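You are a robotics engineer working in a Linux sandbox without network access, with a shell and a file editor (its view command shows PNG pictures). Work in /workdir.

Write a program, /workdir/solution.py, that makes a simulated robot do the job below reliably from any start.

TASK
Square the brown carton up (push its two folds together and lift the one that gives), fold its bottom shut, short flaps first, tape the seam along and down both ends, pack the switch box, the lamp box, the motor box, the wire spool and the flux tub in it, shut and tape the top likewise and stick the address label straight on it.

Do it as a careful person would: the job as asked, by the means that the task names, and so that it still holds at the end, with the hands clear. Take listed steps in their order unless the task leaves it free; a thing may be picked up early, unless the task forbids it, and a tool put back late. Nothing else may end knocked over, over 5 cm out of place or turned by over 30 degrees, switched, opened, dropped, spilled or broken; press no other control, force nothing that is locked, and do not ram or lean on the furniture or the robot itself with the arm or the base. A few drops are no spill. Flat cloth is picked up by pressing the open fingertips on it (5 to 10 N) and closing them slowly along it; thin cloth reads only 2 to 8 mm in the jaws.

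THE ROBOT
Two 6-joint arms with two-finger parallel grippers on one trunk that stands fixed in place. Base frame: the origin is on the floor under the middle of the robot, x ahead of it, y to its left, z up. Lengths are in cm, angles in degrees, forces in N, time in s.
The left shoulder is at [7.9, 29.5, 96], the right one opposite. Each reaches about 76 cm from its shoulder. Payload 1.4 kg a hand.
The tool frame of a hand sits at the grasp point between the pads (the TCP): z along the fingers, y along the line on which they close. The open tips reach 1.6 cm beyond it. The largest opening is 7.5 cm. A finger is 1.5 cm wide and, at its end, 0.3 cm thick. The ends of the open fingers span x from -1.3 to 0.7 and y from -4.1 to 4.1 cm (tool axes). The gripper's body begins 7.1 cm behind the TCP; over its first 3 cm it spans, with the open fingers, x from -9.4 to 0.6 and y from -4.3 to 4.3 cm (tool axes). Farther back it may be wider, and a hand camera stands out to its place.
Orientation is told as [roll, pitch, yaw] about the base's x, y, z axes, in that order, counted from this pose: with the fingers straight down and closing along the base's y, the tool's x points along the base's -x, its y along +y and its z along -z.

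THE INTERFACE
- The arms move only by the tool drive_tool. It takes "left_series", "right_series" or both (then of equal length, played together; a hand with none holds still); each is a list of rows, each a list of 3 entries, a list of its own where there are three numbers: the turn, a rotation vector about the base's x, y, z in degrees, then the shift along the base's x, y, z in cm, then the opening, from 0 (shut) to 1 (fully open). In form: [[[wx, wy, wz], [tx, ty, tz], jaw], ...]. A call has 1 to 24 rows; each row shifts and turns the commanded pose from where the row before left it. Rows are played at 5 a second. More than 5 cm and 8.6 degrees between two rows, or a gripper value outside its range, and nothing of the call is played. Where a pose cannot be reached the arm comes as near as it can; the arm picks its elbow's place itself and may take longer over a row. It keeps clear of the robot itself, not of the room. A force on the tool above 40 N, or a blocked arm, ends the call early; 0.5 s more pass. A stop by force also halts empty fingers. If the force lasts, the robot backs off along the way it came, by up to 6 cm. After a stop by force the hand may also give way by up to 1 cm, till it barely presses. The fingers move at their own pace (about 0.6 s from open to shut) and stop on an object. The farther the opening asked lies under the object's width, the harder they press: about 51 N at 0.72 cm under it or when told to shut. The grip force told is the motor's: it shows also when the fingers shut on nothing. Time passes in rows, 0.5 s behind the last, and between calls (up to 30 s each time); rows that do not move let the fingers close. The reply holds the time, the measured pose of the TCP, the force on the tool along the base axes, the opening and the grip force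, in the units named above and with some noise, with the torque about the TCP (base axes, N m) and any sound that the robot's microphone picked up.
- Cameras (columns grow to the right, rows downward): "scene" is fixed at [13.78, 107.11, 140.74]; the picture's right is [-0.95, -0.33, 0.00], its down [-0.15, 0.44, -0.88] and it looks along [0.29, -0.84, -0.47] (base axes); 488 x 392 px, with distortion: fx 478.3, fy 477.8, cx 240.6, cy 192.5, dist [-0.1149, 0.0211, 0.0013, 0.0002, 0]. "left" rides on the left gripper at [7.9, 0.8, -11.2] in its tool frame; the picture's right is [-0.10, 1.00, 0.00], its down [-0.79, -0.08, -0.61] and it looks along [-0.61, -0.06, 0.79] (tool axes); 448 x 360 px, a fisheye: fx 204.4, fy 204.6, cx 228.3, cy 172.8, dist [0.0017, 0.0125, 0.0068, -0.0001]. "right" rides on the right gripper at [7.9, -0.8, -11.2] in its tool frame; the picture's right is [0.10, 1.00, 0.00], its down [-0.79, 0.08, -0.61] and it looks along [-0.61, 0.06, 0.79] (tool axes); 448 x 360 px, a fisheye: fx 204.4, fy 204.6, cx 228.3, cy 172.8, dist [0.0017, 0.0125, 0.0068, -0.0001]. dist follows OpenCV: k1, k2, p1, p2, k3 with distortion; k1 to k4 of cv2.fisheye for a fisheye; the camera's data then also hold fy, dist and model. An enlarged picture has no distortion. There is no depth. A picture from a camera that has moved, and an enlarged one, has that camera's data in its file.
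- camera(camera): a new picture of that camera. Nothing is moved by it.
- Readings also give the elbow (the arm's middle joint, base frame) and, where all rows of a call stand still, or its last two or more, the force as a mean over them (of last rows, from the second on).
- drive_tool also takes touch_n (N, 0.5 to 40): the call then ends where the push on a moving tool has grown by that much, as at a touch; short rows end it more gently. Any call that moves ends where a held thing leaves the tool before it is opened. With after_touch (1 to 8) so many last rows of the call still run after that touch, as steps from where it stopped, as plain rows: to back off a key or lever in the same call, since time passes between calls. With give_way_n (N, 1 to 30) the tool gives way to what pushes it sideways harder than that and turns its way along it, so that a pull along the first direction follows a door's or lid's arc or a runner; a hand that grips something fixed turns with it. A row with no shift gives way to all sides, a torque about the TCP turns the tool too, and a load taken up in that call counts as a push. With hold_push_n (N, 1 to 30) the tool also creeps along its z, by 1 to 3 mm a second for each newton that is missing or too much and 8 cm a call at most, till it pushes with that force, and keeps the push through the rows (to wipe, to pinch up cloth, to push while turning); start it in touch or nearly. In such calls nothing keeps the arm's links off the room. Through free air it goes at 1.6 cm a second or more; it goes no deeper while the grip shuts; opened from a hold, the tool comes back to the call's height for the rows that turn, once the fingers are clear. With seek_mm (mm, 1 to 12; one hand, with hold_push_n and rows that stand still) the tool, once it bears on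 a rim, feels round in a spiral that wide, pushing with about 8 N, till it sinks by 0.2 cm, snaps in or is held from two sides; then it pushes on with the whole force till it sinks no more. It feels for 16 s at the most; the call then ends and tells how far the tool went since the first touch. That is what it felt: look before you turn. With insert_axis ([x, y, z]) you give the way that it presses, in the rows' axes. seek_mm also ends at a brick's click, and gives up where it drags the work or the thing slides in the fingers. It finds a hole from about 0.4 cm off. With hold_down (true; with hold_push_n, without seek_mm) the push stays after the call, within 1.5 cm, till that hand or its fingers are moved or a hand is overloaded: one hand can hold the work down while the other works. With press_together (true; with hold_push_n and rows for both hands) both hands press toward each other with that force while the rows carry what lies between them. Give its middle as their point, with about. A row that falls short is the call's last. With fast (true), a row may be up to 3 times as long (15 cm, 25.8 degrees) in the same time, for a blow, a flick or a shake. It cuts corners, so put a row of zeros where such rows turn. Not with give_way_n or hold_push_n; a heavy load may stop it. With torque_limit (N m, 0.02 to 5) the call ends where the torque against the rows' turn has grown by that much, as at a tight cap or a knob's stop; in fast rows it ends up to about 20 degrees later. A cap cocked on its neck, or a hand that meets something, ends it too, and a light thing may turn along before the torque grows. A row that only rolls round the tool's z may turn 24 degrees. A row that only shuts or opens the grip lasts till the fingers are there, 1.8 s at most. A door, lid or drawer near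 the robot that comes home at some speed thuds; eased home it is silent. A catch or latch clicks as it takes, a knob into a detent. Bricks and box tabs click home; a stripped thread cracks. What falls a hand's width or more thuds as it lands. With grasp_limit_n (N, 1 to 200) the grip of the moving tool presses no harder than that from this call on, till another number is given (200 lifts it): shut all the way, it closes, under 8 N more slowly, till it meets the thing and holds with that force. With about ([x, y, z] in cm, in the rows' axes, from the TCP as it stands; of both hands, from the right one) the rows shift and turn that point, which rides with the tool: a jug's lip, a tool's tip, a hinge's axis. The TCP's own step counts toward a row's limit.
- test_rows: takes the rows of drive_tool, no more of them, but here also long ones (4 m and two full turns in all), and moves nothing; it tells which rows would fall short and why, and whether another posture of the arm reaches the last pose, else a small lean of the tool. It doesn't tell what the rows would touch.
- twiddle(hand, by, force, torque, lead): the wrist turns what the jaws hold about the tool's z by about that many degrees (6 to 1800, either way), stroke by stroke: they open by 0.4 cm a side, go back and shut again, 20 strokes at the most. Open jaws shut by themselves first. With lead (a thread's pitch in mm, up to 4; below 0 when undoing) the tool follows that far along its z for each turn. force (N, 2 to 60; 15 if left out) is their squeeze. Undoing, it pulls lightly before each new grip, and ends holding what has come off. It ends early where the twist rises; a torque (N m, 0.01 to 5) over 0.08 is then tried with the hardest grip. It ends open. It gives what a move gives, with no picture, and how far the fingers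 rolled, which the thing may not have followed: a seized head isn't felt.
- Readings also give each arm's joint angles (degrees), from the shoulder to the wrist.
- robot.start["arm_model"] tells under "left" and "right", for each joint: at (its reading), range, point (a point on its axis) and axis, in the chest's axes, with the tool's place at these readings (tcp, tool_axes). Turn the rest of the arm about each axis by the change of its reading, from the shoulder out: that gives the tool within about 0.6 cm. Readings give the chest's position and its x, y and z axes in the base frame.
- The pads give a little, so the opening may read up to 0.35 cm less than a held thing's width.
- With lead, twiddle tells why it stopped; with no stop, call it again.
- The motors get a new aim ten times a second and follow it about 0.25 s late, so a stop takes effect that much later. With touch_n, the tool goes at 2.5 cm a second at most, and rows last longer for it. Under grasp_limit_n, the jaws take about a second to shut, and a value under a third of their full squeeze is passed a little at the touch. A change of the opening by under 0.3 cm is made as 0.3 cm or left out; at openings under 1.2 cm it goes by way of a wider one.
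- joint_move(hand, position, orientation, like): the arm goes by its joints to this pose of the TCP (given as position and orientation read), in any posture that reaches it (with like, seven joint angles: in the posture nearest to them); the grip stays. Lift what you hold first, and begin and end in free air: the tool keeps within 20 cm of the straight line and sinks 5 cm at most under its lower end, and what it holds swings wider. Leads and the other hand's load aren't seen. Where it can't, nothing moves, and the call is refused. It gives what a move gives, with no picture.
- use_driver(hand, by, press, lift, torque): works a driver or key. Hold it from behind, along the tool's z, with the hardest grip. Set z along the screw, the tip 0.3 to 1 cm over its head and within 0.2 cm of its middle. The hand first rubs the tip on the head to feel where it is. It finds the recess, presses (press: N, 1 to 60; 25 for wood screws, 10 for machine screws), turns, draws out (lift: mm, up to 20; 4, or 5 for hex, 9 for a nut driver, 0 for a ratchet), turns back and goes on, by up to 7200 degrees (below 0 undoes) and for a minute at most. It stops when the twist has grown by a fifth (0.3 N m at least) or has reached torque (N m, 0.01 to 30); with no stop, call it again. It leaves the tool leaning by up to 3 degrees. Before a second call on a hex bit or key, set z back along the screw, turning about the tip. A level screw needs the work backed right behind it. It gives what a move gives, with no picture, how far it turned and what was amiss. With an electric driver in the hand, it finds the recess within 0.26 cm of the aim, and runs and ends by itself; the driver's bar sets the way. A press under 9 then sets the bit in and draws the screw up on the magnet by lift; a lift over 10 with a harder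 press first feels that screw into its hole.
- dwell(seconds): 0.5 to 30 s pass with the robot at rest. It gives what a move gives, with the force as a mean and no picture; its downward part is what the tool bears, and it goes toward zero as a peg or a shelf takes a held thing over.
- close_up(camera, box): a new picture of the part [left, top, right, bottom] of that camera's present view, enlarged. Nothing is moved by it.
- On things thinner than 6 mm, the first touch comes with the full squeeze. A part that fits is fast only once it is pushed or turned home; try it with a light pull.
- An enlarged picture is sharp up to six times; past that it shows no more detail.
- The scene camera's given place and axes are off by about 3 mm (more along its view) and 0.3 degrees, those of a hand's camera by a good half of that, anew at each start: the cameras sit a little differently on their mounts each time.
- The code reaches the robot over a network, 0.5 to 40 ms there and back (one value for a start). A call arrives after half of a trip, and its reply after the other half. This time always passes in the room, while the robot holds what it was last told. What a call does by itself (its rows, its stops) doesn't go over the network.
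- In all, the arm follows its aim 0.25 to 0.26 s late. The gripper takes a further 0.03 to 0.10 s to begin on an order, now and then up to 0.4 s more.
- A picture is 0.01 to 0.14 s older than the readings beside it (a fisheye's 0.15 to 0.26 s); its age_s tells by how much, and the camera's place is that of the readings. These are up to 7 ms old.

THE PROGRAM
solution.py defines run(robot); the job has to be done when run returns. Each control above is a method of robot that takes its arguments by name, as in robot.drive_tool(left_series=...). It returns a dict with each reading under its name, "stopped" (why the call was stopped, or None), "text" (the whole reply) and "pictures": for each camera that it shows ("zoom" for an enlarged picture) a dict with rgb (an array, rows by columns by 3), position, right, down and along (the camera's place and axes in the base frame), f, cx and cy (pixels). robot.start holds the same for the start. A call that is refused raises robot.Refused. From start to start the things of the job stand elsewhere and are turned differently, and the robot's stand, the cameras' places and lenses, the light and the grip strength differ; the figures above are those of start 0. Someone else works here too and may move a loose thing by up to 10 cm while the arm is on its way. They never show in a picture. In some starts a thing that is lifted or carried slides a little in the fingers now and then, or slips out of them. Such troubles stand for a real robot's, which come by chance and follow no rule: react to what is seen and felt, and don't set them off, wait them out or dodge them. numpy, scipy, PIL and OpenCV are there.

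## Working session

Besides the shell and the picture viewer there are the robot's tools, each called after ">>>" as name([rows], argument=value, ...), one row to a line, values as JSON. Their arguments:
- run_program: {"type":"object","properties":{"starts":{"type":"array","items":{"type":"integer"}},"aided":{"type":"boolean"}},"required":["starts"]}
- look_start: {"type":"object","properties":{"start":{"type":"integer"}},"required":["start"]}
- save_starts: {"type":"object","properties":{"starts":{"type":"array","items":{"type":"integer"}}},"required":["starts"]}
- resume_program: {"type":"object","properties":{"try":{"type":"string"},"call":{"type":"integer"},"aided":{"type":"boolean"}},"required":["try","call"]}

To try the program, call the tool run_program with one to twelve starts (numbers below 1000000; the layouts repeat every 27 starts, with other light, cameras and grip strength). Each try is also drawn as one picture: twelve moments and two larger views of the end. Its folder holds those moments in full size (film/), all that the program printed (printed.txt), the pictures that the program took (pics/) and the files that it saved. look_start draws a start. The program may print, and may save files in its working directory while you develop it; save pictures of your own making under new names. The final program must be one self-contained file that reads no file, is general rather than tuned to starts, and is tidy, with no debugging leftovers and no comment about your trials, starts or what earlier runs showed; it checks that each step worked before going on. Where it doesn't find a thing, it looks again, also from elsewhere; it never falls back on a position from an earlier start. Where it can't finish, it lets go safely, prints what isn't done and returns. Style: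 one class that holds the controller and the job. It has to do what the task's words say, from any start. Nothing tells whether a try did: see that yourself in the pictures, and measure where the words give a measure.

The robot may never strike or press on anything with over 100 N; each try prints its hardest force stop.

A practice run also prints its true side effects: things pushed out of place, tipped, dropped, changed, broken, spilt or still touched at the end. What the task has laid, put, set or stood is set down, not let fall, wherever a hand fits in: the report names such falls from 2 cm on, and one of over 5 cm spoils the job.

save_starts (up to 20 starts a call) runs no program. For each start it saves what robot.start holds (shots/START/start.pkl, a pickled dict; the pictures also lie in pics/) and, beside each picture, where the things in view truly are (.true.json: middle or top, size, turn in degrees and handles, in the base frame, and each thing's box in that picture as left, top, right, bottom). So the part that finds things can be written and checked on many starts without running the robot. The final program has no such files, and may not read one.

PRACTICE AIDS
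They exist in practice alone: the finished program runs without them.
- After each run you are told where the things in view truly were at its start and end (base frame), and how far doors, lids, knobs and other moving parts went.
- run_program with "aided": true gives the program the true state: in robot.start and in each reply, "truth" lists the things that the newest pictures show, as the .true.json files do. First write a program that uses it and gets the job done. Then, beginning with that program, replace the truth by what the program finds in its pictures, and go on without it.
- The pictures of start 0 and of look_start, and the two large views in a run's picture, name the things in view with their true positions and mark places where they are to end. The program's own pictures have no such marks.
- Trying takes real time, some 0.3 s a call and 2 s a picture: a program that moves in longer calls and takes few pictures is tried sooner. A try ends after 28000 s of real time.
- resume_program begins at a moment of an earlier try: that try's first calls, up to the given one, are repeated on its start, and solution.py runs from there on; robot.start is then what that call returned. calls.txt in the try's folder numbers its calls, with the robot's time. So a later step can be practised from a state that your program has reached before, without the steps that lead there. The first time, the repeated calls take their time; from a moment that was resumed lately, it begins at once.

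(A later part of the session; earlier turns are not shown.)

>>> run_program(starts=[1], aided=true)

```text
start 1: the program ran to its end; ended at 0 s after 3 calls; force stops 0; side effects: none; picture: runs/004_start1/film.png
truly, at the start (base frame, cm): brown carton middle [52.3, 15.6, 74.2], turned -91.0 degrees; switch box middle [48.6, 40.3, 75.6], turned -82.0 degrees; brown carton inside top [47.3, 15.6, 81.8], turned -91.0 degrees; lamp box middle [56.7, 44.7, 75.7], turned 7.0 degrees; motor box middle [56.8, 37.1, 76.1], turned 2.0 degrees; wire spool middle [40.8, 43.7, 75.8], turned 95.0 degrees; flux tub middle [41.6, 35.7, 76.3], turned -85.0 degrees; address label middle [60.3, -36.1, 81.5], turned -87.0 degrees; brown carton back bottom flap middle [42.8, 0.7, 75.1], turned to 0.0 degrees (shut 90.0, open 0.0); brown carton front bottom flap middle [42.9, 15.7, 74.2], turned to 0.0 degrees (shut 90.0, open 0.0); brown carton left bottom flap middle [43.3, 18.7, 74.8], turned to 0.0 degrees (shut 90.0, open 0.0); brown carton back wall middle [52.1, 0.6, 75.1], turned to 178.0 degrees (shut 90.0, open 0.0); brown carton left wall middle [52.3, 18.6, 74.8], turned to 2.0 degrees (shut 90.0, open 0.0); order tray middle [49.1, 40.3, 74.6], turned -85.0 degrees; blue tape gun middle [51.7, -18.1, 76.9], turned 11.0 degrees; brown carton back top flap middle [61.5, 0.5, 75.1], turned to 0.0 degrees (shut 90.0, open 0.0)
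truly, at the end (base frame, cm): brown carton middle [52.3, 15.6, 74.2], turned -91.0 degrees; switch box middle [48.6, 40.3, 75.6], turned -82.0 degrees; brown carton inside top [47.3, 15.6, 81.8], turned -91.0 degrees; lamp box middle [56.7, 44.7, 75.7], turned 7.0 degrees; motor box middle [56.8, 37.1, 76.1], turned 2.0 degrees; wire spool middle [40.8, 43.7, 75.8], turned 95.0 degrees; flux tub middle [41.6, 35.7, 76.3], turned -85.0 degrees; address label middle [60.3, -36.1, 81.5], turned -87.0 degrees; brown carton back bottom flap middle [42.8, 0.7, 75.1], turned to 0.0 degrees (shut 90.0, open 0.0); brown carton front bottom flap middle [42.9, 15.7, 74.2], turned to 0.0 degrees (shut 90.0, open 0.0); brown carton left bottom flap middle [43.3, 18.7, 74.8], turned to 0.0 degrees (shut 90.0, open 0.0); brown carton back wall middle [52.1, 0.6, 75.1], turned to 178.0 degrees (shut 90.0, open 0.0); brown carton left wall middle [52.3, 18.6, 74.8], turned to 2.0 degrees (shut 90.0, open 0.0); order tray middle [49.1, 40.3, 74.6], turned -85.0 degrees; blue tape gun middle [51.7, -18.1, 76.9], turned 11.0 degrees; brown carton back top flap middle [61.5, 0.5, 75.1], turned to 0.0 degrees (shut 90.0, open 0.0)
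truly, parts that move: brown carton back bottom flap turns from 90 (shut) to 0 (open) degrees: 0 at the start, 0 to 0 on the way, 0 at the end; brown carton front bottom flap turns from 90 (shut) to 0 (open) degrees: 0 at the start, 0 to 0 on the way, 0 at the end; brown carton left bottom flap turns from 90 (shut) to 0 (open) degrees: 0 at the start, 0 to 0 on the way, 0 at the end; brown carton back wall turns from 90 (shut) to 0 (open) degrees: 178 at the start, 178 to 178 on the way, 178 at the end; brown carton left wall turns from 90 (shut) to 0 (open) degrees: 2 at the start, 2 to 2 on the way, 2 at the end; brown carton back top flap turns from 90 (shut) to 0 (open) degrees: 0 at the start, 0 to 0 on the way, 0 at the end
'size': [19.8, 13.8], 'yaw': -91.0}
{'name': 'lamp box', 'centre': [56.7, 44.7, 75.7], 'size': [6.0, 3.8, 2.6], 'yaw': 7.0, 'tilt': 0, 'foot_top_z': [74.4, 77.0]}
{'name': 'motor box', 'centre': [56.8, 37.1, 76.1], 'size': [5.6, 4.0, 3.4], 'yaw': 2.0, 'tilt': 0, 'foot_top_z': [74.4, 77.8]}
{'name': 'wire spool', 'centre': [40.8, 43.7, 75.8], 'size': [4.6, 4.4, 2.8], 'yaw': 95.0, 'tilt': 0, 'foot_top_z': [74.4, 77.2]}
{'name': 'flux tub', 'centre': [41.6, 35.7, 76.3], 'size': [3.8, 3.8, 3.8], 'yaw': -85.0, 'tilt': 0, 'foot_top_z': [74.4, 78.2]}
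{'name': 'address label', 'centre': [60.3, -36.1, 81.5], 'size': [5.6, 9.0, 0.0], 'yaw': -87.0, 'tilt': 0, 'foot_top_z': [81.4, 81.6]}
{'name': 'brown carton back bottom flap', 'centre': [42.8, 0.7, 75.1], 'handles': [[39.7, -2.7, 75.1]], 'moves': 'turns', 'axis': [-0.01, -1.0, 0.0], 'pivot': [46.6, 0.6, 75.1], 'now': 0.0, 'shut_open': [90.0, 0.0]}
{'name': 'brown carton front bottom flap', 'centre': [42.9, 15.7, 74.2], 'handles': [[40.0, 19.1, 74.2]], 'moves': 'turns', 'axis': [0.01, 1.0, 0.0], 'pivot': [46.7, 15.6, 74.2], 'now': 0.0, 'shut_open': [90.0, 0.0]}
{'name': 'brown carton left bottom flap', 'centre': [43.3, 18.7, 74.8], 'handles': [[40.3, 16.3, 74.9]], 'moves': 'turns', 'axis': [-0.01, -1.0, 0.03], 'pivot': [47.1, 18.6, 74.8], 'now': 0.0, 'shut_open': [90.0, 0.0]}
{'name': 'brown carton back wall', 'centre': [52.1, 0.6, 75.1], 'moves': 'turns', 'axis': [-1.0, 0.01, 0.0], 'pivot': [52.0, -9.9, 74.9], 'now': 178.0, 'shut_open': [90.0, 0.0]}
{'name': 'brown carton left wall', 'centre': [52.3, 18.6, 74.8], 'moves': 'turns', 'axis': [-1.0, 0.01, 0.0], 'pivot': [52.2, 11.1, 74.9], 'now': 2.0, 'shut_open': [90.0, 0.0]}
{'name': 'order tray', 'centre': [49.1, 40.3, 74.6], 'size': [17.0, 26.0, 1.2], 'yaw': -85.0, 'tilt': 0, 'foot_top_z': [74.0, 75.2]}
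{'name': 'blue tape gun', 'centre': [51.7, -18.1, 76.9], 'size': [30.7, 12.5, 5.8], 'yaw': 11.0, 'tilt': 0, 'foot_top_z': [74.0, 79.8], 'handles': [[42.9, -21.7, 76.9]]}
{'name': 'brown carton back top flap', 'centre': [61.5, 0.5, 75.1], 'handles': [[64.5, 0.5, 75.1]], 'moves': 'turns', 'axis': [0.01, 1.0, 0.0], 'pivot': [57.7, 0.5, 75.1], 'now': 0.0, 'shut_open': [90.0, 0.0]}
4.01 times; it has an f, cx and cy of its own
{'position': array([ 38.91,  94.18, 126.68]), 'right': array([-0.9998, -0.0207,  0.    ]), 'down': array([-0.0102,  0.4922, -0.8704]), 'along': array([ 0.018 , -0.8702, -0.4923]), 'f': 1589.9, 'cx': 389.2, 'cy': 399.5, 'age_s': 0.077} (392, 488, 3)
```

```bash
cd /workdir; ls -R runs/004_start1; head -c 1500 runs/004_start1/printed.txt; cat runs/004_start1/calls.txt; python3 -c "
from PIL import Image
import glob
fs=sorted(glob.glob('runs/004_start1/pics/*zoom*.png'))
ims=[Image.open(f) for f in fs]
print([i.size for i in ims])
m=Image.new('RGB',(sum(i.size[0] for i in ims),max(i.size[1] for i in ims)))
x=0
for im in ims: m.paste(im,(x,0)); x+=im.size[0]
m.save('/workdir/m.png')
"
```

```text
runs/004_start1:
calls.txt
film
film.png
pics
printed.txt
solution.py

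runs/004_start1/film:
00_0s.png
01_0s.png
02_0s.png
03_0s.png
04_0s.png
05_0s.png
06_0s.png
07_0s.png
08_0s.png
09_0s.png
10_0s.png
11_0s.png

runs/004_start1/pics:
000_left.json
000_left.png
000_right.json
000_right.png
000_scene.json
000_scene.png
001_zoom.json
001_zoom.png
002_zoom.json
002_zoom.png
003_zoom.json
003_zoom.png
/workdir/runs/004_start1 ['.link', 'solution.py', 'printed.txt', 'pics'] True
['Refused', 'start']
{'name': 'brown carton', 'centre': [52.3, 15.6, 74.2], 'size': [21.0, 11.1, 0.4], 'yaw': -91.0, 'tilt': 0, 'foot_top_z': [74.0, 74.3]}
{'name': 'switch box', 'centre': [48.6, 40.3, 75.6], 'size': [7.0, 3.6, 2.4], 'yaw': -82.0, 'tilt': 0, 'foot_top_z': [74.4, 76.8]}
{'name': 'brown carton inside', 'top': [47.3, 15.6, 81.8], 'size': [19.8, 13.8], 'yaw': -91.0}
{'name': 'lamp box', 'centre': [56.7, 44.7, 75.7], 'size': [6.0, 3.8, 2.6], 'yaw': 7.0, 'tilt': 0, 'foot_top_z': [74.4, 77.0]}
{'name': 'motor box', 'centre': [56.8, 37.1, 76.1], 'size': [5.6, 4.0, 3.4], 'yaw': 2.0, 'tilt': 0, 'foot_top_z': [74.4, 77.8]}
{'name': 'wire spool', 'centre': [40.8, 43.7, 75.8], 'size': [4.6, 4.4, 2.8], 'yaw': 95.0, 'tilt': 0, 'foot_top_z': [74.4, 77.2]}
{'name': 'flux tub', 'centre': [41.6, 35.7, 76.3], 'size': [3.8, 3.8, 3.8], 'yaw': -85.0, 'tilt': 0, 'foot_top_z': [74.4, 78.2]}
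{'name': 'address label', 'centre': [60.3, -36.1, 81.5], 'size': [5.6, 9.0, 0.0], 'yaw': -87.0, 'tilt': 0, 'foot_top_z': [81.4, 81.6]}
{'name': 'brown carton back bottom flap', 'centre': [42.8, 0.7, 75.1], 'handles': [[39.7, -2.7, 75.1]], 'moves': 'turns', 'axis': [-0.01, -1.0, 0.0], 'pivot': [46.6, 0.6, 75.1], 'now': 0.0, 'shut_open': [90.0, 0.0]}
{'name': 'brown carton front bottom flap', 'centre': [42.9, 15.7, 74.2], 'handles': [[40.0, 19.1, 74.2]], 'moves': 'turns', 'axis': [0.01, 1.0, 0.0], 'pivot': [46.7, 15.6, 74.1 0.0 s close_up
2 0.1 s close_up
3 0.1 s close_up
[(488, 392), (488, 392), (488, 392)]
```

View /workdir/m.png

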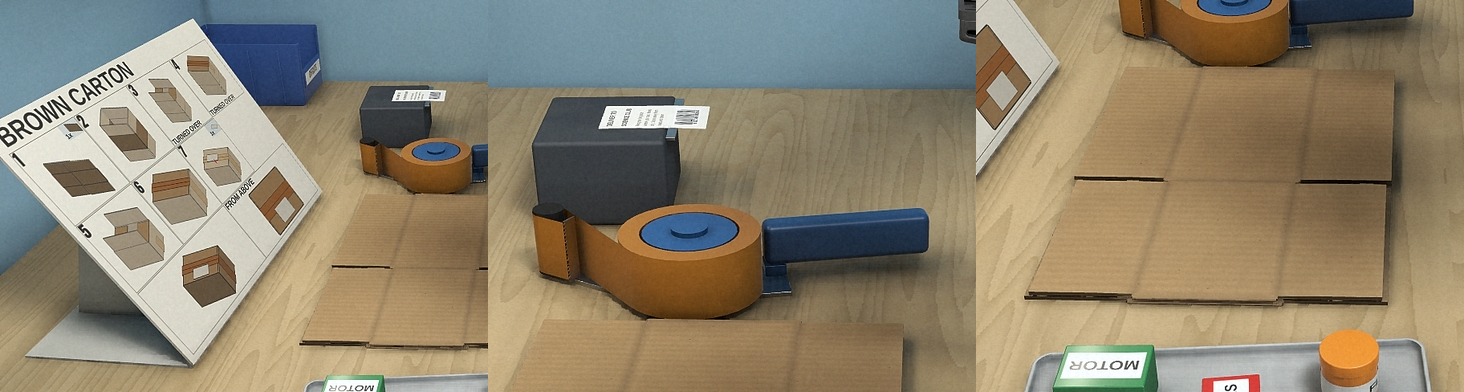

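View /workdir/runs/004_start1/film.png

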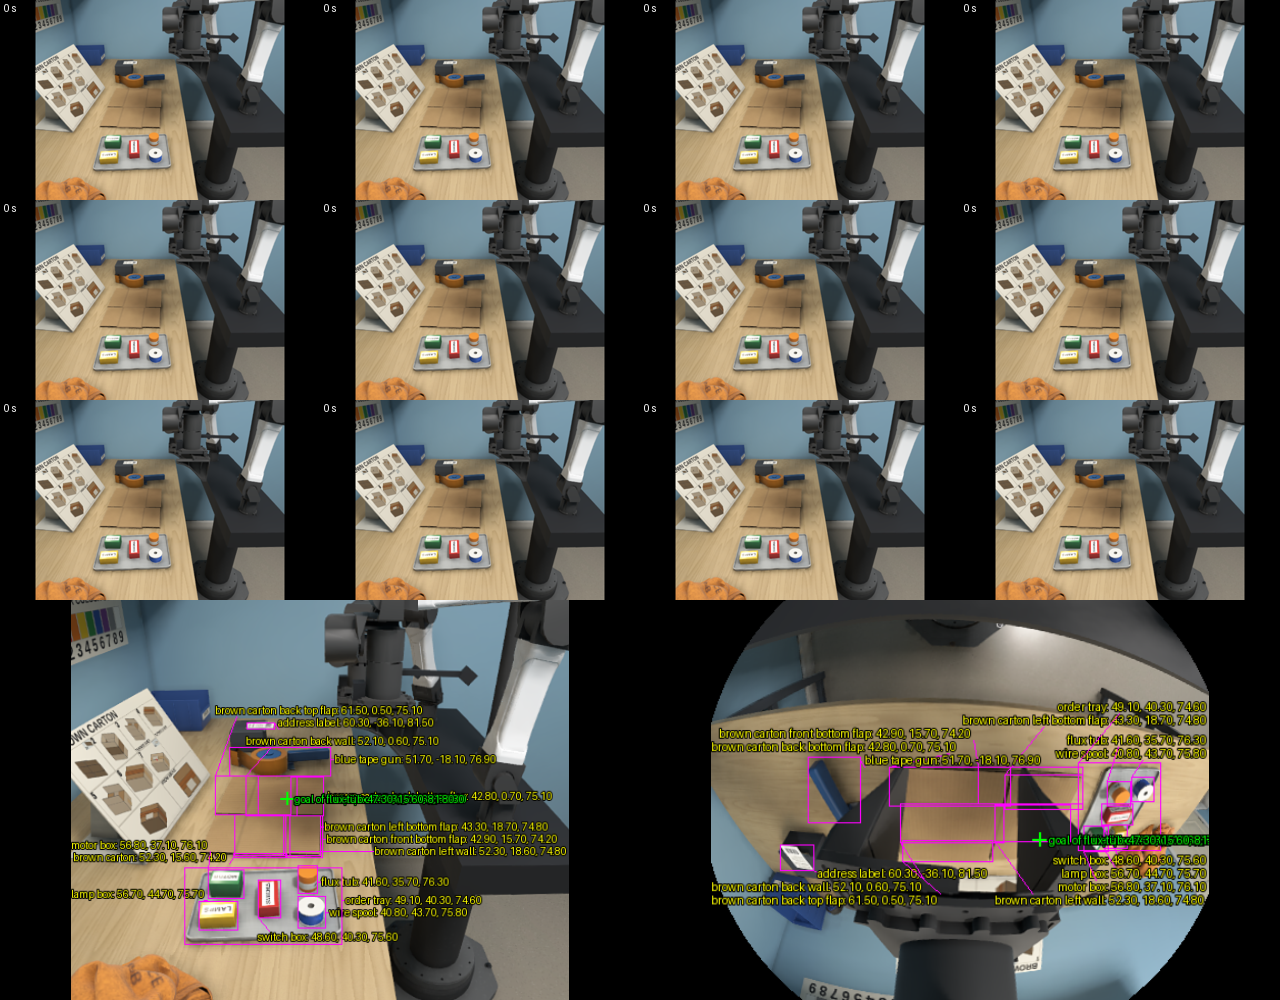

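```bash
cd /workdir; cat > solution.py <<'E'
import os, numpy as np
def run(robot):
    for b in ([110,85,215,170],[195,85,300,170],[120,150,225,235],[195,140,300,225]):
        r=robot.close_up(camera='scene', box=b)
    r=robot.close_up(camera='scene', box=[335,160,425,232])
E
cat > mont.py <<'E'
import sys,glob
from PIL import Image, ImageDraw
def mont(fs,cols=3,out='/workdir/m.png',scale=1.0,label=True):
    ims=[Image.open(f).convert('RGB') for f in fs]
    if scale!=1: ims=[i.resize((int(i.size[0]*scale),int(i.size[1]*scale)),Image.LANCZOS) for i in ims]
    W=max(i.size[0] for i in ims);H=max(i.size[1] for i in ims)
    cols=min(cols,len(ims))
    m=Image.new('RGB',(W*cols,H*((len(ims)+cols-1)//cols)))
    for k,im in enumerate(ims):
        if label: ImageDraw.Draw(im).text((2,2),fs[k].split('/')[-1][:-4],fill=(255,255,0))
        m.paste(im,((k%cols)*W,(k//cols)*H))
    m.save(out)
if __name__=='__main__':
    cols=int(sys.argv[1]); sc=float(sys.argv[2])
    mont(sys.argv[3:],cols,scale=sc)
E
```

```text
(no output)
```

>>> run_program(starts=[2])

```text
start 2: the program ran to its end; ended at 0 s after 5 calls; force stops 0; side effects: none; picture: runs/005_start2/film.png
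truly, at the start (base frame, cm): brown carton middle [46.4, 21.2, 74.2], turned -77.0 degrees; switch box middle [41.8, 46.7, 75.6], turned 110.0 degrees; brown carton inside top [41.6, 20.1, 81.8], turned -77.0 degrees; lamp box middle [34.8, 40.6, 75.7], turned -161.0 degrees; motor box middle [33.0, 48.0, 76.1], turned -166.0 degrees; wire spool middle [50.1, 45.1, 75.8], turned -73.0 degrees; flux tub middle [47.6, 52.7, 76.3], turned 107.0 degrees; address label middle [49.0, -30.8, 81.5], turned -85.0 degrees; brown carton back bottom flap middle [40.6, 4.5, 75.1], turned to 0.0 degrees (shut 90.0, open 0.0); brown carton right bottom flap middle [41.6, 1.6, 74.4], turned to -0.0 degrees (shut 90.0, open 0.0); brown carton front bottom flap middle [37.3, 19.1, 74.2], turned to 0.0 degrees (shut 90.0, open 0.0); brown carton left bottom flap middle [37.0, 22.1, 74.8], turned to 0.0 degrees (shut 90.0, open 0.0); order tray middle [41.3, 46.6, 74.6], turned 107.0 degrees; brown carton back wall middle [49.7, 6.6, 75.1], turned to 178.0 degrees (shut 90.0, open 0.0); brown carton left wall middle [45.8, 24.1, 74.8], turned to 2.0 degrees (shut 90.0, open 0.0); blue tape gun middle [47.9, -14.2, 76.9], turned 0.0 degrees
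truly, at the end (base frame, cm): brown carton middle [46.4, 21.2, 74.2], turned -77.0 degrees; switch box middle [41.8, 46.7, 75.6], turned 110.0 degrees; brown carton inside top [41.6, 20.1, 81.8], turned -77.0 degrees; lamp box middle [34.8, 40.6, 75.7], turned -161.0 degrees; motor box middle [33.0, 48.0, 76.1], turned -166.0 degrees; wire spool middle [50.1, 45.1, 75.8], turned -73.0 degrees; flux tub middle [47.6, 52.7, 76.3], turned 107.0 degrees; address label middle [49.0, -30.8, 81.5], turned -85.0 degrees; brown carton back bottom flap middle [40.6, 4.5, 75.1], turned to 0.0 degrees (shut 90.0, open 0.0); brown carton right bottom flap middle [41.6, 1.6, 74.4], turned to -0.0 degrees (shut 90.0, open 0.0); brown carton front bottom flap middle [37.3, 19.1, 74.2], turned to 0.0 degrees (shut 90.0, open 0.0); brown carton left bottom flap middle [37.0, 22.1, 74.8], turned to 0.0 degrees (shut 90.0, open 0.0); order tray middle [41.3, 46.6, 74.6], turned 107.0 degrees; brown carton back wall middle [49.7, 6.6, 75.1], turned to 178.0 degrees (shut 90.0, open 0.0); brown carton left wall middle [45.8, 24.1, 74.8], turned to 2.0 degrees (shut 90.0, open 0.0); blue tape gun middle [47.9, -14.2, 76.9], turned 0.0 degrees
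truly, parts that move: brown carton back bottom flap turns from 90 (shut) to 0 (open) degrees: 0 at the start, 0 to 0 on the way, 0 at the end; brown carton right bottom flap turns from 90 (shut) to 0 (open) degrees: -0 at the start, -0 to -0 on the way, -0 at the end; brown carton front bottom flap turns from 90 (shut) to 0 (open) degrees: 0 at the start, 0 to 0 on the way, 0 at the end; brown carton left bottom flap turns from 90 (shut) to 0 (open) degrees: 0 at the start, 0 to 0 on the way, 0 at the end; brown carton back wall turns from 90 (shut) to 0 (open) degrees: 178 at the start, 178 to 178 on the way, 178 at the end; brown carton left wall turns from 90 (shut) to 0 (open) degrees: 2 at the start, 2 to 2 on the way, 2 at the end
```

```bash
cd /workdir; python3 mont.py 3 1.2 runs/005_start2/pics/*zoom.png
```

```text
(no output)
```

View /workdir/m.png

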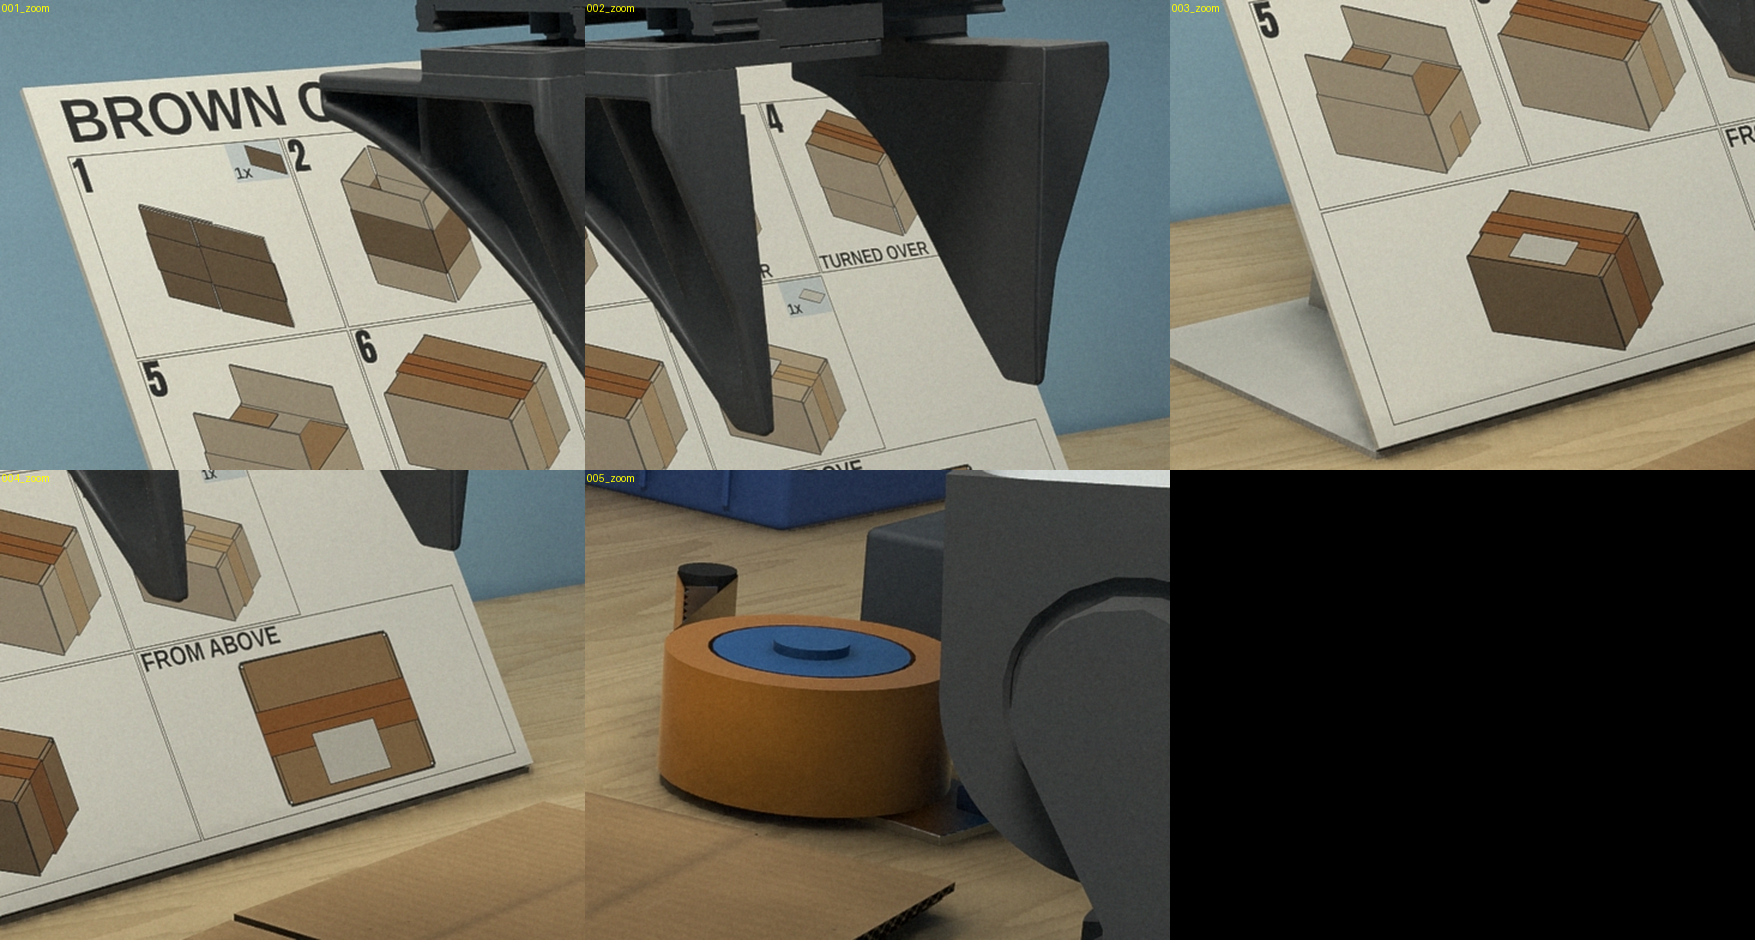

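```bash
mkdir -p /workdir/dev; cd /workdir; cat > dev/base.py <<'E'
import numpy as np, cv2
from scipy.spatial.transform import Rotation as Rot
np.set_printoptions(precision=2, suppress=True, linewidth=200)
R0 = np.diag([-1.0, 1.0, -1.0])
X, Y, Z = np.eye(3)
def rot(axis, deg):
    axis = np.asarray(axis, float)
    return Rot.from_rotvec(axis / np.linalg.norm(axis) * np.radians(deg)).as_matrix()
def rpy(r, p, y):
    return Rot.from_euler('xyz', [r, p, y], degrees=True).as_matrix() @ R0
def to_rpy(R):
    return Rot.from_matrix(R[:3, :3] @ R0).as_euler('xyz', degrees=True)
def pose(p, R=np.eye(3)):
    T = np.eye(4); T[:3, :3] = R; T[:3, 3] = p
    return T
def inv(T):
    return pose(-T[:3, :3].T @ T[:3, 3], T[:3, :3].T)
def rvec(R):
    return np.degrees(Rot.from_matrix(R[:3, :3]).as_rotvec())
def rmat(v):
    return Rot.from_rotvec(np.radians(v)).as_matrix()
def unit(v):
    v = np.asarray(v, float); return v / np.linalg.norm(v)
def app(T, p):
    return np.asarray(p, float) @ T[:3, :3].T + T[:3, 3]
def blend(A, B, s):
    return pose(A[:3, 3] + s * (B[:3, 3] - A[:3, 3]), rmat(s * rvec(B[:3, :3] @ A[:3, :3].T)) @ A[:3, :3])
def shifted(T, d):
    return pose(T[:3, 3] + np.asarray(d, float), T[:3, :3])
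def tool(z, y):
    """orientation with fingers along z and closing (about) along y"""
    z = unit(z); x = unit(np.cross(y, z)); return np.column_stack([x, np.cross(z, x), z])

class Kin:
    def __init__(s, model, chest=(0, 0, 96.0)):
        idx = [0, 1, 3, 4, 5, 6]
        s.at = np.array(model['at'])[idx]; s.rng = np.array(model['range'])[idx]
        s.pt = np.array(model['point'])[idx] + chest; s.ax = np.array([unit(a) for a in np.array(model['axis'])[idx]])
        u, _, v = np.linalg.svd(np.array(model['tool_axes']).T)
        s.T0 = pose(np.array(model['tcp']) + chest, u @ v)
    def frames(s, q):
        T = np.eye(4); out = []
        for i in range(6):
            R = rmat(s.ax[i] * (q[i] - s.at[i]))
            T = T @ pose(s.pt[i] - R @ s.pt[i], R); out.append(T)
        return out
    def fk(s, q):
        return s.frames(q)[-1] @ s.T0
    def jac(s, q):
        F = s.frames(q); T = F[-1] @ s.T0; J = np.zeros((6, 6))
        for i in range(6):
            a = F[i][:3, :3] @ s.ax[i]; p = app(F[i], s.pt[i])
            J[:3, i] = np.cross(a, T[:3, 3] - p) * np.pi / 180; J[3:, i] = a
        return T, J
    def ik(s, T, q0=None):
        q = np.array(s.at if q0 is None else q0, float); w = np.array([1, 1, 1, .3, .3, .3])
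        for _ in range(60):
            C, J = s.jac(q)
            e = np.r_[T[:3, 3] - C[:3, 3], rvec(T[:3, :3] @ C[:3, :3].T)] * w
            if np.linalg.norm(e) < 1e-3: break
            J = J * w[:, None]
            dq = np.linalg.solve(J.T @ J + 1e-4 * np.eye(6), J.T @ e)
            q = np.clip(q + dq * min(1, 20 / np.abs(dq).max()), s.rng[:, 0], s.rng[:, 1])
        return q, np.linalg.norm(e)

class Cam:
    def __init__(s, d, T=None):
        s.rgb = d.get('rgb'); s.f = d['f']; s.fy = d.get('fy', d['f']); s.cx = d['cx']; s.cy = d['cy']
        s.model = d.get('model'); s.dist = np.array(d.get('dist', [0] * 5), float)
        if T is None:
            u, _, v = np.linalg.svd(np.column_stack([d['right'], d['down'], d['along']]))
            T = pose(d['position'], u @ v)
        s.T = T
    def project(s, P):
        p = app(inv(s.T), P); k = s.dist
        if s.model == 'fisheye':
            r = np.hypot(p[..., 0], p[..., 1]) + 1e-9; t = np.arctan2(r, p[..., 2]); t2 = t * t
            g = t * (1 + t2 * (k[0] + t2 * (k[1] + t2 * (k[2] + t2 * k[3])))) / r
            x, y = p[..., 0] * g, p[..., 1] * g
        else:
            z = np.maximum(p[..., 2], 1e-3); x, y = p[..., 0] / z, p[..., 1] / z
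            if s.model == 'radial':
                r2 = np.minimum(x * x + y * y, 1.2); g = 1 + r2 * (k[0] + r2 * (k[1] + r2 * k[4]))
                x, y = x * g + 2 * k[2] * x * y + k[3] * (r2 + 2 * x * x), y * g + k[2] * (r2 + 2 * y * y) + 2 * k[3] * x * y
        return np.stack([s.f * x + s.cx, s.fy * y + s.cy], -1)
    def rays(s, uv):
        uv = np.asarray(uv, float); x = (uv[..., 0] - s.cx) / s.f; y = (uv[..., 1] - s.cy) / s.fy; k = s.dist
        if s.model == 'fisheye':
            rd = np.hypot(x, y) + 1e-9; t = rd.copy()
            for _ in range(12):
                t2 = t * t
                t = t - (t * (1 + t2 * (k[0] + t2 * (k[1] + t2 * (k[2] + t2 * k[3])))) - rd) / (1 + t2 * (3 * k[0] + t2 * (5 * k[1] + t2 * (7 * k[2] + t2 * 9 * k[3]))))
            d = np.stack([x / rd * np.sin(t), y / rd * np.sin(t), np.cos(t)], -1)
        else:
            if s.model == 'radial':
                x0, y0 = x, y
                for _ in range(12):
                    r2 = x * x + y * y; g = 1 + r2 * (k[0] + r2 * (k[1] + r2 * k[4]))
                    x, y = (x0 - 2 * k[2] * x * y - k[3] * (r2 + 2 * x * x)) / g, (y0 - k[2] * (r2 + 2 * y * y) - 2 * k[3] * x * y) / g
            d = np.stack([x, y, np.ones_like(x)], -1); d /= np.linalg.norm(d, axis=-1, keepdims=True)
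        return d @ s.T[:3, :3].T
    def on_plane(s, uv, z):
        d = s.rays(uv); o = s.T[:3, 3]
        return o + d * ((z - o[2]) / d[..., 2])[..., None]
    def ortho(s, x0, x1, y0, y1, z, res=0.2):
        xs = np.arange(x1, x0, -res); ys = np.arange(y1, y0, -res)
        P = np.stack(np.broadcast_arrays(xs[:, None], ys[None, :], z), -1)
        uv = s.project(P).astype(np.float32)
        return cv2.remap(s.rgb, uv[..., 0], uv[..., 1], cv2.INTER_LINEAR)
def load_cam(png):
    import json
    from PIL import Image
    d = json.load(open(png[:-4] + '.json')); d['rgb'] = np.array(Image.open(png).convert('RGB'))
    return Cam(d)
E
cat > dev/bot.py <<'E'
from base import *
import pickle
H = ('left', 'right')
class Bot:
    def __init__(s, robot):
        s.r = robot; s.now = dict(robot.start); s.truth = {}; s.n = 0
        s.kin = {h: Kin(pickle.load(open('/workdir/shots/0/start.pkl', 'rb'))['arm_model'][h]) for h in H}
        s.take(robot.start, count=False)
        s.cmd = {h: s.at(h) for h in H}
        s.jaw = {h: min(1.0, s.now[h + '_width'] / 7.5) if s.now[h + '_gripper_force'] < 5 else 0.0 for h in H}
    def take(s, r, count=True):
        s.n += count
        s.now.update(r)
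        for t in r.get('truth', []) or []: s.truth[t['name']] = t
        return r
    def at(s, h):
        return pose(s.now[h + '_position'], rpy(*s.now[h + '_orientation']))
    def q(s, h):
        return np.array(s.now[h + '_joint angles'])[[0, 1, 3, 4, 5, 6]]
    def F(s, h):
        return np.array(s.now[h + '_contact_force'])
    def show(s, tag='', hands=H):
        for h in hands:
            A = s.at(h); C = s.cmd[h]
            print('#%d t%.1f' % (s.n, s.now['time_s']), tag, h[0], 'p', A[:3, 3].round(1), 'rpy', to_rpy(A).round(0), 'err', (A[:3, 3] - C[:3, 3]).round(1), rvec(A[:3, :3] @ C[:3, :3].T).round(1), 'F', s.F(h), 'w', s.now[h + '_width'], s.now['stopped'] or '')
    def path(s, left=None, right=None, jaws=None, step=3.0, turn=7.0, hold=0, verbose=True, **kw):
        """lists of poses (equal length) for each hand"""
        ways = {h: w if isinstance(w, list) else [w] for h, w in (('left', left), ('right', right)) if w is not None}
        jaws = jaws or {}
        for h in jaws:
            s.jaw[h] = jaws[h]
            if h not in ways: ways[h] = [s.cmd[h]] * max([1] + [len(w) for w in ways.values()])
        N = max(len(w) for w in ways.values())
        seq = {h: [s.cmd[h]] for h in ways}
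        for k in range(N):
            tgt = {h: w[min(k, len(w) - 1)] for h, w in ways.items()}; frm = {h: seq[h][-1] for h in ways}
            n = max(1, *[int(np.ceil(max(np.linalg.norm(tgt[h][:3, 3] - frm[h][:3, 3]) / step, np.linalg.norm(rvec(tgt[h][:3, :3] @ frm[h][:3, :3].T)) / turn) - 1e-6)) for h in ways])
            for h in ways: seq[h] += [blend(frm[h], tgt[h], (i + 1) / n) for i in range(n)]
        for h in ways: seq[h] += [seq[h][-1]] * hold
        M = len(next(iter(seq.values()))) - 1
        for a in range(0, M, 24):
            b = min(M, a + 24)
            args = {h + '_series': [[rvec(q[i + 1][:3, :3] @ q[i][:3, :3].T).tolist(), (q[i + 1][:3, 3] - q[i][:3, 3]).tolist(), float(s.jaw[h])] for i in range(a, b)] for h, q in seq.items()}
            r = s.take(s.r.drive_tool(**args, **kw))
            for h in ways: s.cmd[h] = seq[h][b]
            if r['stopped']:
                for h in ways: s.cmd[h] = s.at(h)
                break
        if verbose: s.show(hands=list(ways))
        return r
    def go(s, h, T, jaw=None, **kw):
        return s.path(**{h: T}, jaws=None if jaw is None else {h: jaw}, **kw)
    def grip(s, h, jaw, **kw):
        return s.path(jaws={h: jaw}, hold=3, **kw)
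    def pic(s, c):
        r = s.take(s.r.camera(camera=c)); return Cam(r['pictures'][c])
    def zoom(s, c, box):
        r = s.take(s.r.close_up(camera=c, box=[float(b) for b in box])); return Cam(r['pictures']['zoom'])
    def watch(s, p, size=40.0):
        """enlarged scene picture round a point"""
        if not hasattr(s, 'scene'):
            s.scene = Cam(s.r.start['pictures']['scene']) if 'scene' in s.r.start.get('pictures', {}) else s.pic('scene')
        u, v = s.scene.project(np.array(p, float)); d = np.linalg.norm(s.scene.T[:3, 3] - p)
        w = min(244, s.scene.f * size / d / 2); hh = w * 392 / 488
        u = np.clip(u, w, 488 - w); v = np.clip(v, hh, 392 - hh)
        return s.zoom('scene', [u - w, v - hh, u + w, v + hh])
    def T(s, name):
        t = s.truth[name]; return np.array(t['centre']), t['yaw']
E
cat > solution.py <<'E'
import sys; sys.path.insert(0,'/workdir/dev')
from bot import *
def run(robot):
    b=Bot(robot)
    r=b.go('right',pose([30,-18,100],rpy(0,0,0)))
    print(r['text']); print([k for k in r], list(r.get('pictures',{})))
    r=b.go('right',b.cmd['right'],hold=3); print(r['text'])
    b.go('right',pose([48,-18,92],rpy(0,0,0)))
    b.pic('right')
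    b.go('right',pose([62,-18,92],rpy(0,-20,0)))
    b.pic('right')
    b.go('right',pose([58,-18,94],rpy(0,-10,0)))
    b.pic('right')
    b.zoom('right',[150,60,300,180])
    b.zoom('right',[170,150,280,240])
    print(robot.test_rows(right_series=[[[0,0,0],[30,0,0],1]])['text'])
E
```

```text
(no output)
```

>>> run_program(starts=[1], aided=true)

```text
start 1: the program ran to its end; ended at 7 s after 11 calls; force stops 0; side effects: none; picture: runs/006_start1/film.png
truly, at the start (base frame, cm): brown carton middle [52.3, 15.6, 74.2], turned -91.0 degrees; switch box middle [48.6, 40.3, 75.6], turned -82.0 degrees; brown carton inside top [47.3, 15.6, 81.8], turned -91.0 degrees; lamp box middle [56.7, 44.7, 75.7], turned 7.0 degrees; motor box middle [56.8, 37.1, 76.1], turned 2.0 degrees; wire spool middle [40.8, 43.7, 75.8], turned 95.0 degrees; flux tub middle [41.6, 35.7, 76.3], turned -85.0 degrees; address label middle [60.3, -36.1, 81.5], turned -87.0 degrees; brown carton back bottom flap middle [42.8, 0.7, 75.1], turned to 0.0 degrees (shut 90.0, open 0.0); brown carton front bottom flap middle [42.9, 15.7, 74.2], turned to 0.0 degrees (shut 90.0, open 0.0); brown carton left bottom flap middle [43.3, 18.7, 74.8], turned to 0.0 degrees (shut 90.0, open 0.0); brown carton back wall middle [52.1, 0.6, 75.1], turned to 178.0 degrees (shut 90.0, open 0.0); brown carton left wall middle [52.3, 18.6, 74.8], turned to 2.0 degrees (shut 90.0, open 0.0); order tray middle [49.1, 40.3, 74.6], turned -85.0 degrees; blue tape gun middle [51.7, -18.1, 76.9], turned 11.0 degrees; brown carton back top flap middle [61.5, 0.5, 75.1], turned to 0.0 degrees (shut 90.0, open 0.0)
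truly, at the end (base frame, cm): brown carton middle [52.3, 15.6, 74.2], turned -91.0 degrees; switch box middle [48.6, 40.3, 75.6], turned -82.0 degrees; brown carton inside top [47.3, 15.6, 81.8], turned -91.0 degrees; lamp box middle [56.7, 44.7, 75.7], turned 7.0 degrees; motor box middle [56.8, 37.1, 76.1], turned 2.0 degrees; wire spool middle [40.8, 43.7, 75.8], turned 95.0 degrees; flux tub middle [41.6, 35.7, 76.3], turned -85.0 degrees; address label middle [60.3, -36.1, 81.5], turned -87.0 degrees; blue tape gun middle [51.7, -18.1, 76.9], turned 11.0 degrees; brown carton right wall middle [52.1, -2.4, 74.4], turned to 2.0 degrees (shut 90.0, open 0.0); brown carton right bottom flap middle [43.1, -2.3, 74.4], turned to -0.0 degrees (shut 90.0, open 0.0); brown carton back wall middle [52.1, 0.6, 75.1], turned to 178.0 degrees (shut 90.0, open 0.0); brown carton right top flap middle [61.1, -2.5, 74.4], turned to -0.0 degrees (shut 90.0, open 0.0); brown carton back bottom flap middle [42.8, 0.7, 75.1], turned to 0.0 degrees (shut 90.0, open 0.0); label feeder middle [64.1, -35.9, 77.7], turned -87.0 degrees; brown carton back top flap middle [61.5, 0.5, 75.1], turned to 0.0 degrees (shut 90.0, open 0.0)
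truly, parts that move: brown carton back bottom flap turns from 90 (shut) to 0 (open) degrees: 0 at the start, 0 to 0 on the way, 0 at the end; brown carton front bottom flap turns from 90 (shut) to 0 (open) degrees: 0 at the start, 0 to 0 on the way, 0 at the end; brown carton left bottom flap turns from 90 (shut) to 0 (open) degrees: 0 at the start, 0 to 0 on the way, 0 at the end; brown carton back wall turns from 90 (shut) to 0 (open) degrees: 178 at the start, 178 to 178 on the way, 178 at the end; brown carton left wall turns from 90 (shut) to 0 (open) degrees: 2 at the start, 2 to 2 on the way, 2 at the end; brown carton back top flap turns from 90 (shut) to 0 (open) degrees: 0 at the start, 0 to 0 on the way, 0 at the end; brown carton right wall turns from 90 (shut) to 0 (open) degrees: 2 at the start, 2 to 2 on the way, 2 at the end; brown carton right bottom flap turns from 90 (shut) to 0 (open) degrees: -0 at the start, -0 to -0 on the way, -0 at the end
, -0.03]
left_width: 7.49
left_gripper_force: 0.1
left_joint angles: [-0.9, -7.7, 0.0, 104.3, 83.5, 90.2, -1.1]
left_elbow: [4.5, 29.99, 122.2]
right_position: [30.14, -17.95, 99.94]
right_orientation: [0.0, 0.1, -0.2]
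right_contact_force: [1.0, 0.8, 0.5]
right_wrist_torque: [-0.01, -0.01, -0.01]
right_width: 7.49
right_gripper_force: 0.0
right_joint angles: [22.9, 8.4, 0.0, 91.2, 80.5, 90.0, 23.0]
right_elbow: [11.39, -27.7, 122.09]
right joints allow a turn about the tool's z of: [100.0, -150.0]
chest position: [0.0, 0.0, 96.02]
chest axes: [[1.0, 0.0, 0.0], [0.0, 1.0, 0.0], [0.0, 0.0, 1.0]]
['stopped', 'text', 'time_s', 'left_position', 'left_orientation', 'left_contact_force', 'left_wrist_torque', 'left_width', 'left_gripper_force', 'left_joint angles', 'left_elbow', 'right_position', 'right_orientation', 'right_contact_force', 'right_wrist_torque', 'right_width', 'right_gripper_force', 'right_joint angles', 'right_elbow', "right joints allow a turn about the tool's z of", 'chest position', 'chest axes', 'truth', 'pictures'] []
#2 t3.3  r p [ 30.1 -17.9  99.9] rpy [ 0.  0. -0.] err [ 0.1  0.1 -0.1] [ 0.   0.1 -0.1] F [1.  1.  1.2] w 7.49 
time_s: 3.3
left_position: [25.05, 30.43, 101.29]
left_orientation: [0.2, 0.2, -0.2]
left_contact_force: [-0.2, 0.5, 0.6]
left_mean force: [0.35, 0.03, 0.06]
left_wrist_torque: [0.01, 0.02, 0.01]
left_width: 7.49
left_gripper_force: 0.0
left_joint angles: [-0.9, -7.7, 0.0, 104.3, 83.5, 90.2, -1.1]
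left_elbow: [4.5, 29.99, 122.2]
right_position: [30.13, -17.93, 99.93]
right_orientation: [0.0, 0.1, -0.1]
right_contact_force: [1.0, 1.0, 1.2]
right_mean force: [0.92, 0.65, 0.57]
right_wrist_torque: [0.03, -0.02, -0.01]
right_width: 7.49
right_gripper_force: 0.0
right_joint angles: [22.9, 8.4, 0.0, 91.2, 80.5, 90.0, 23.1]
right_elbow: [11.39, -27.7, 122.09]
right joints allow a turn about the tool's z of: [100.0, -150.0]
chest position: [0.0, 0.0, 96.02]
chest axes: [[1.0, 0.0, 0.0], [0.0, 1.0, 0.0], [0.0, 0.0, 1.0]]
#3 t5.2  r p [ 47.8 -18.   92.3] rpy [-0.  1. -0.] err [-0.2  0.   0.3] [-0.2  0.5 -0.1] F [-1.9 -0.5 -0.8] w 7.49 
#5 t6.2  r p [ 51.  -18.   91.1] rpy [-0. -3.  0.] err [-11.    0.   -0.9] [-0.2 16.7 -0. ] F [4.7 1.3 0.5] w 7.49 
#7 t7.0  r p [ 51.1 -17.8  92.5] rpy [ 0. -5.  0.] err [-6.9  0.2 -1.5] [0.4 4.6 0.2] F [-6.  -2.1 -0.5] w 7.49 
right hand would fall short: row 1 (row 1: joint 4 at its end (1 is at the shoulder); short by 29.8 cm and 0.0 degrees; no clear posture reaches the last pose from here)
```

```bash
cd /workdir; cat runs/006_start1/calls.txt; cat > t.py <<'E'
import sys; sys.path.insert(0,'dev')
from bot import *
k=Kin(pickle.load(open('/workdir/shots/0/start.pkl', 'rb'))['arm_model']['right'])
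A=pose([48,-18,92],rpy(0,0,0));B=pose([62,-18,92],rpy(0,-20,0))
q=None
for s in np.linspace(0,1,6):
    q,e=k.ik(blend(A,B,s),q); print(q,e)
print(k.fk([22.9, 8.4, 91.2, 80.5, 90.0, 23.1]))
E
python3 t.py; python3 mont.py 3 1.2 runs/006_start1/pics/00[1-9]*.png runs/006_start1/pics/01*.png 2>&1 | tail -1; ls runs/006_start1/pics
```

```text
1 1.9 s drive_tool
2 3.3 s drive_tool
3 5.2 s drive_tool
4 5.3 s camera
5 6.2 s drive_tool
6 6.2 s camera
7 7.0 s drive_tool
8 7.0 s camera
9 7.1 s close_up
10 7.1 s close_up
11 7.2 s test_rows
[14.49 52.81 41.66 85.53 90.   14.5 ] 0.0009746496059268569
[14.02 59.41 28.6  88.   90.97 13.99] 0.05752048345865505
[13.58 61.25 25.05 85.12 91.86 13.47] 2.091346610059605
[13.17 61.77 25.05 79.36 92.71 12.89] 1.2098980691323502
[12.79 62.31 25.05 76.02 93.49 12.29] 2.318438744433608
[12.42 62.95 25.05 71.1  94.21 11.65] 3.092904596986152
[[ -1.     0.    -0.    30.13]
 [  0.     1.    -0.   -17.93]
 [  0.    -0.    -1.    99.93]
 [  0.     0.     0.     1.  ]]
000_left.json
000_left.png
000_right.json
000_right.png
000_scene.json
000_scene.png
005_right.json
005_right.png
007_right.json
007_right.png
009_right.json
009_right.png
010_zoom.json
010_zoom.png
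011_zoom.json
011_zoom.png
```

```bash
cd /workdir; python3 mont.py 3 1.3 runs/006_start1/pics/00[1-9]*.png runs/006_start1/pics/01*.png
```

```text
(no output)
```

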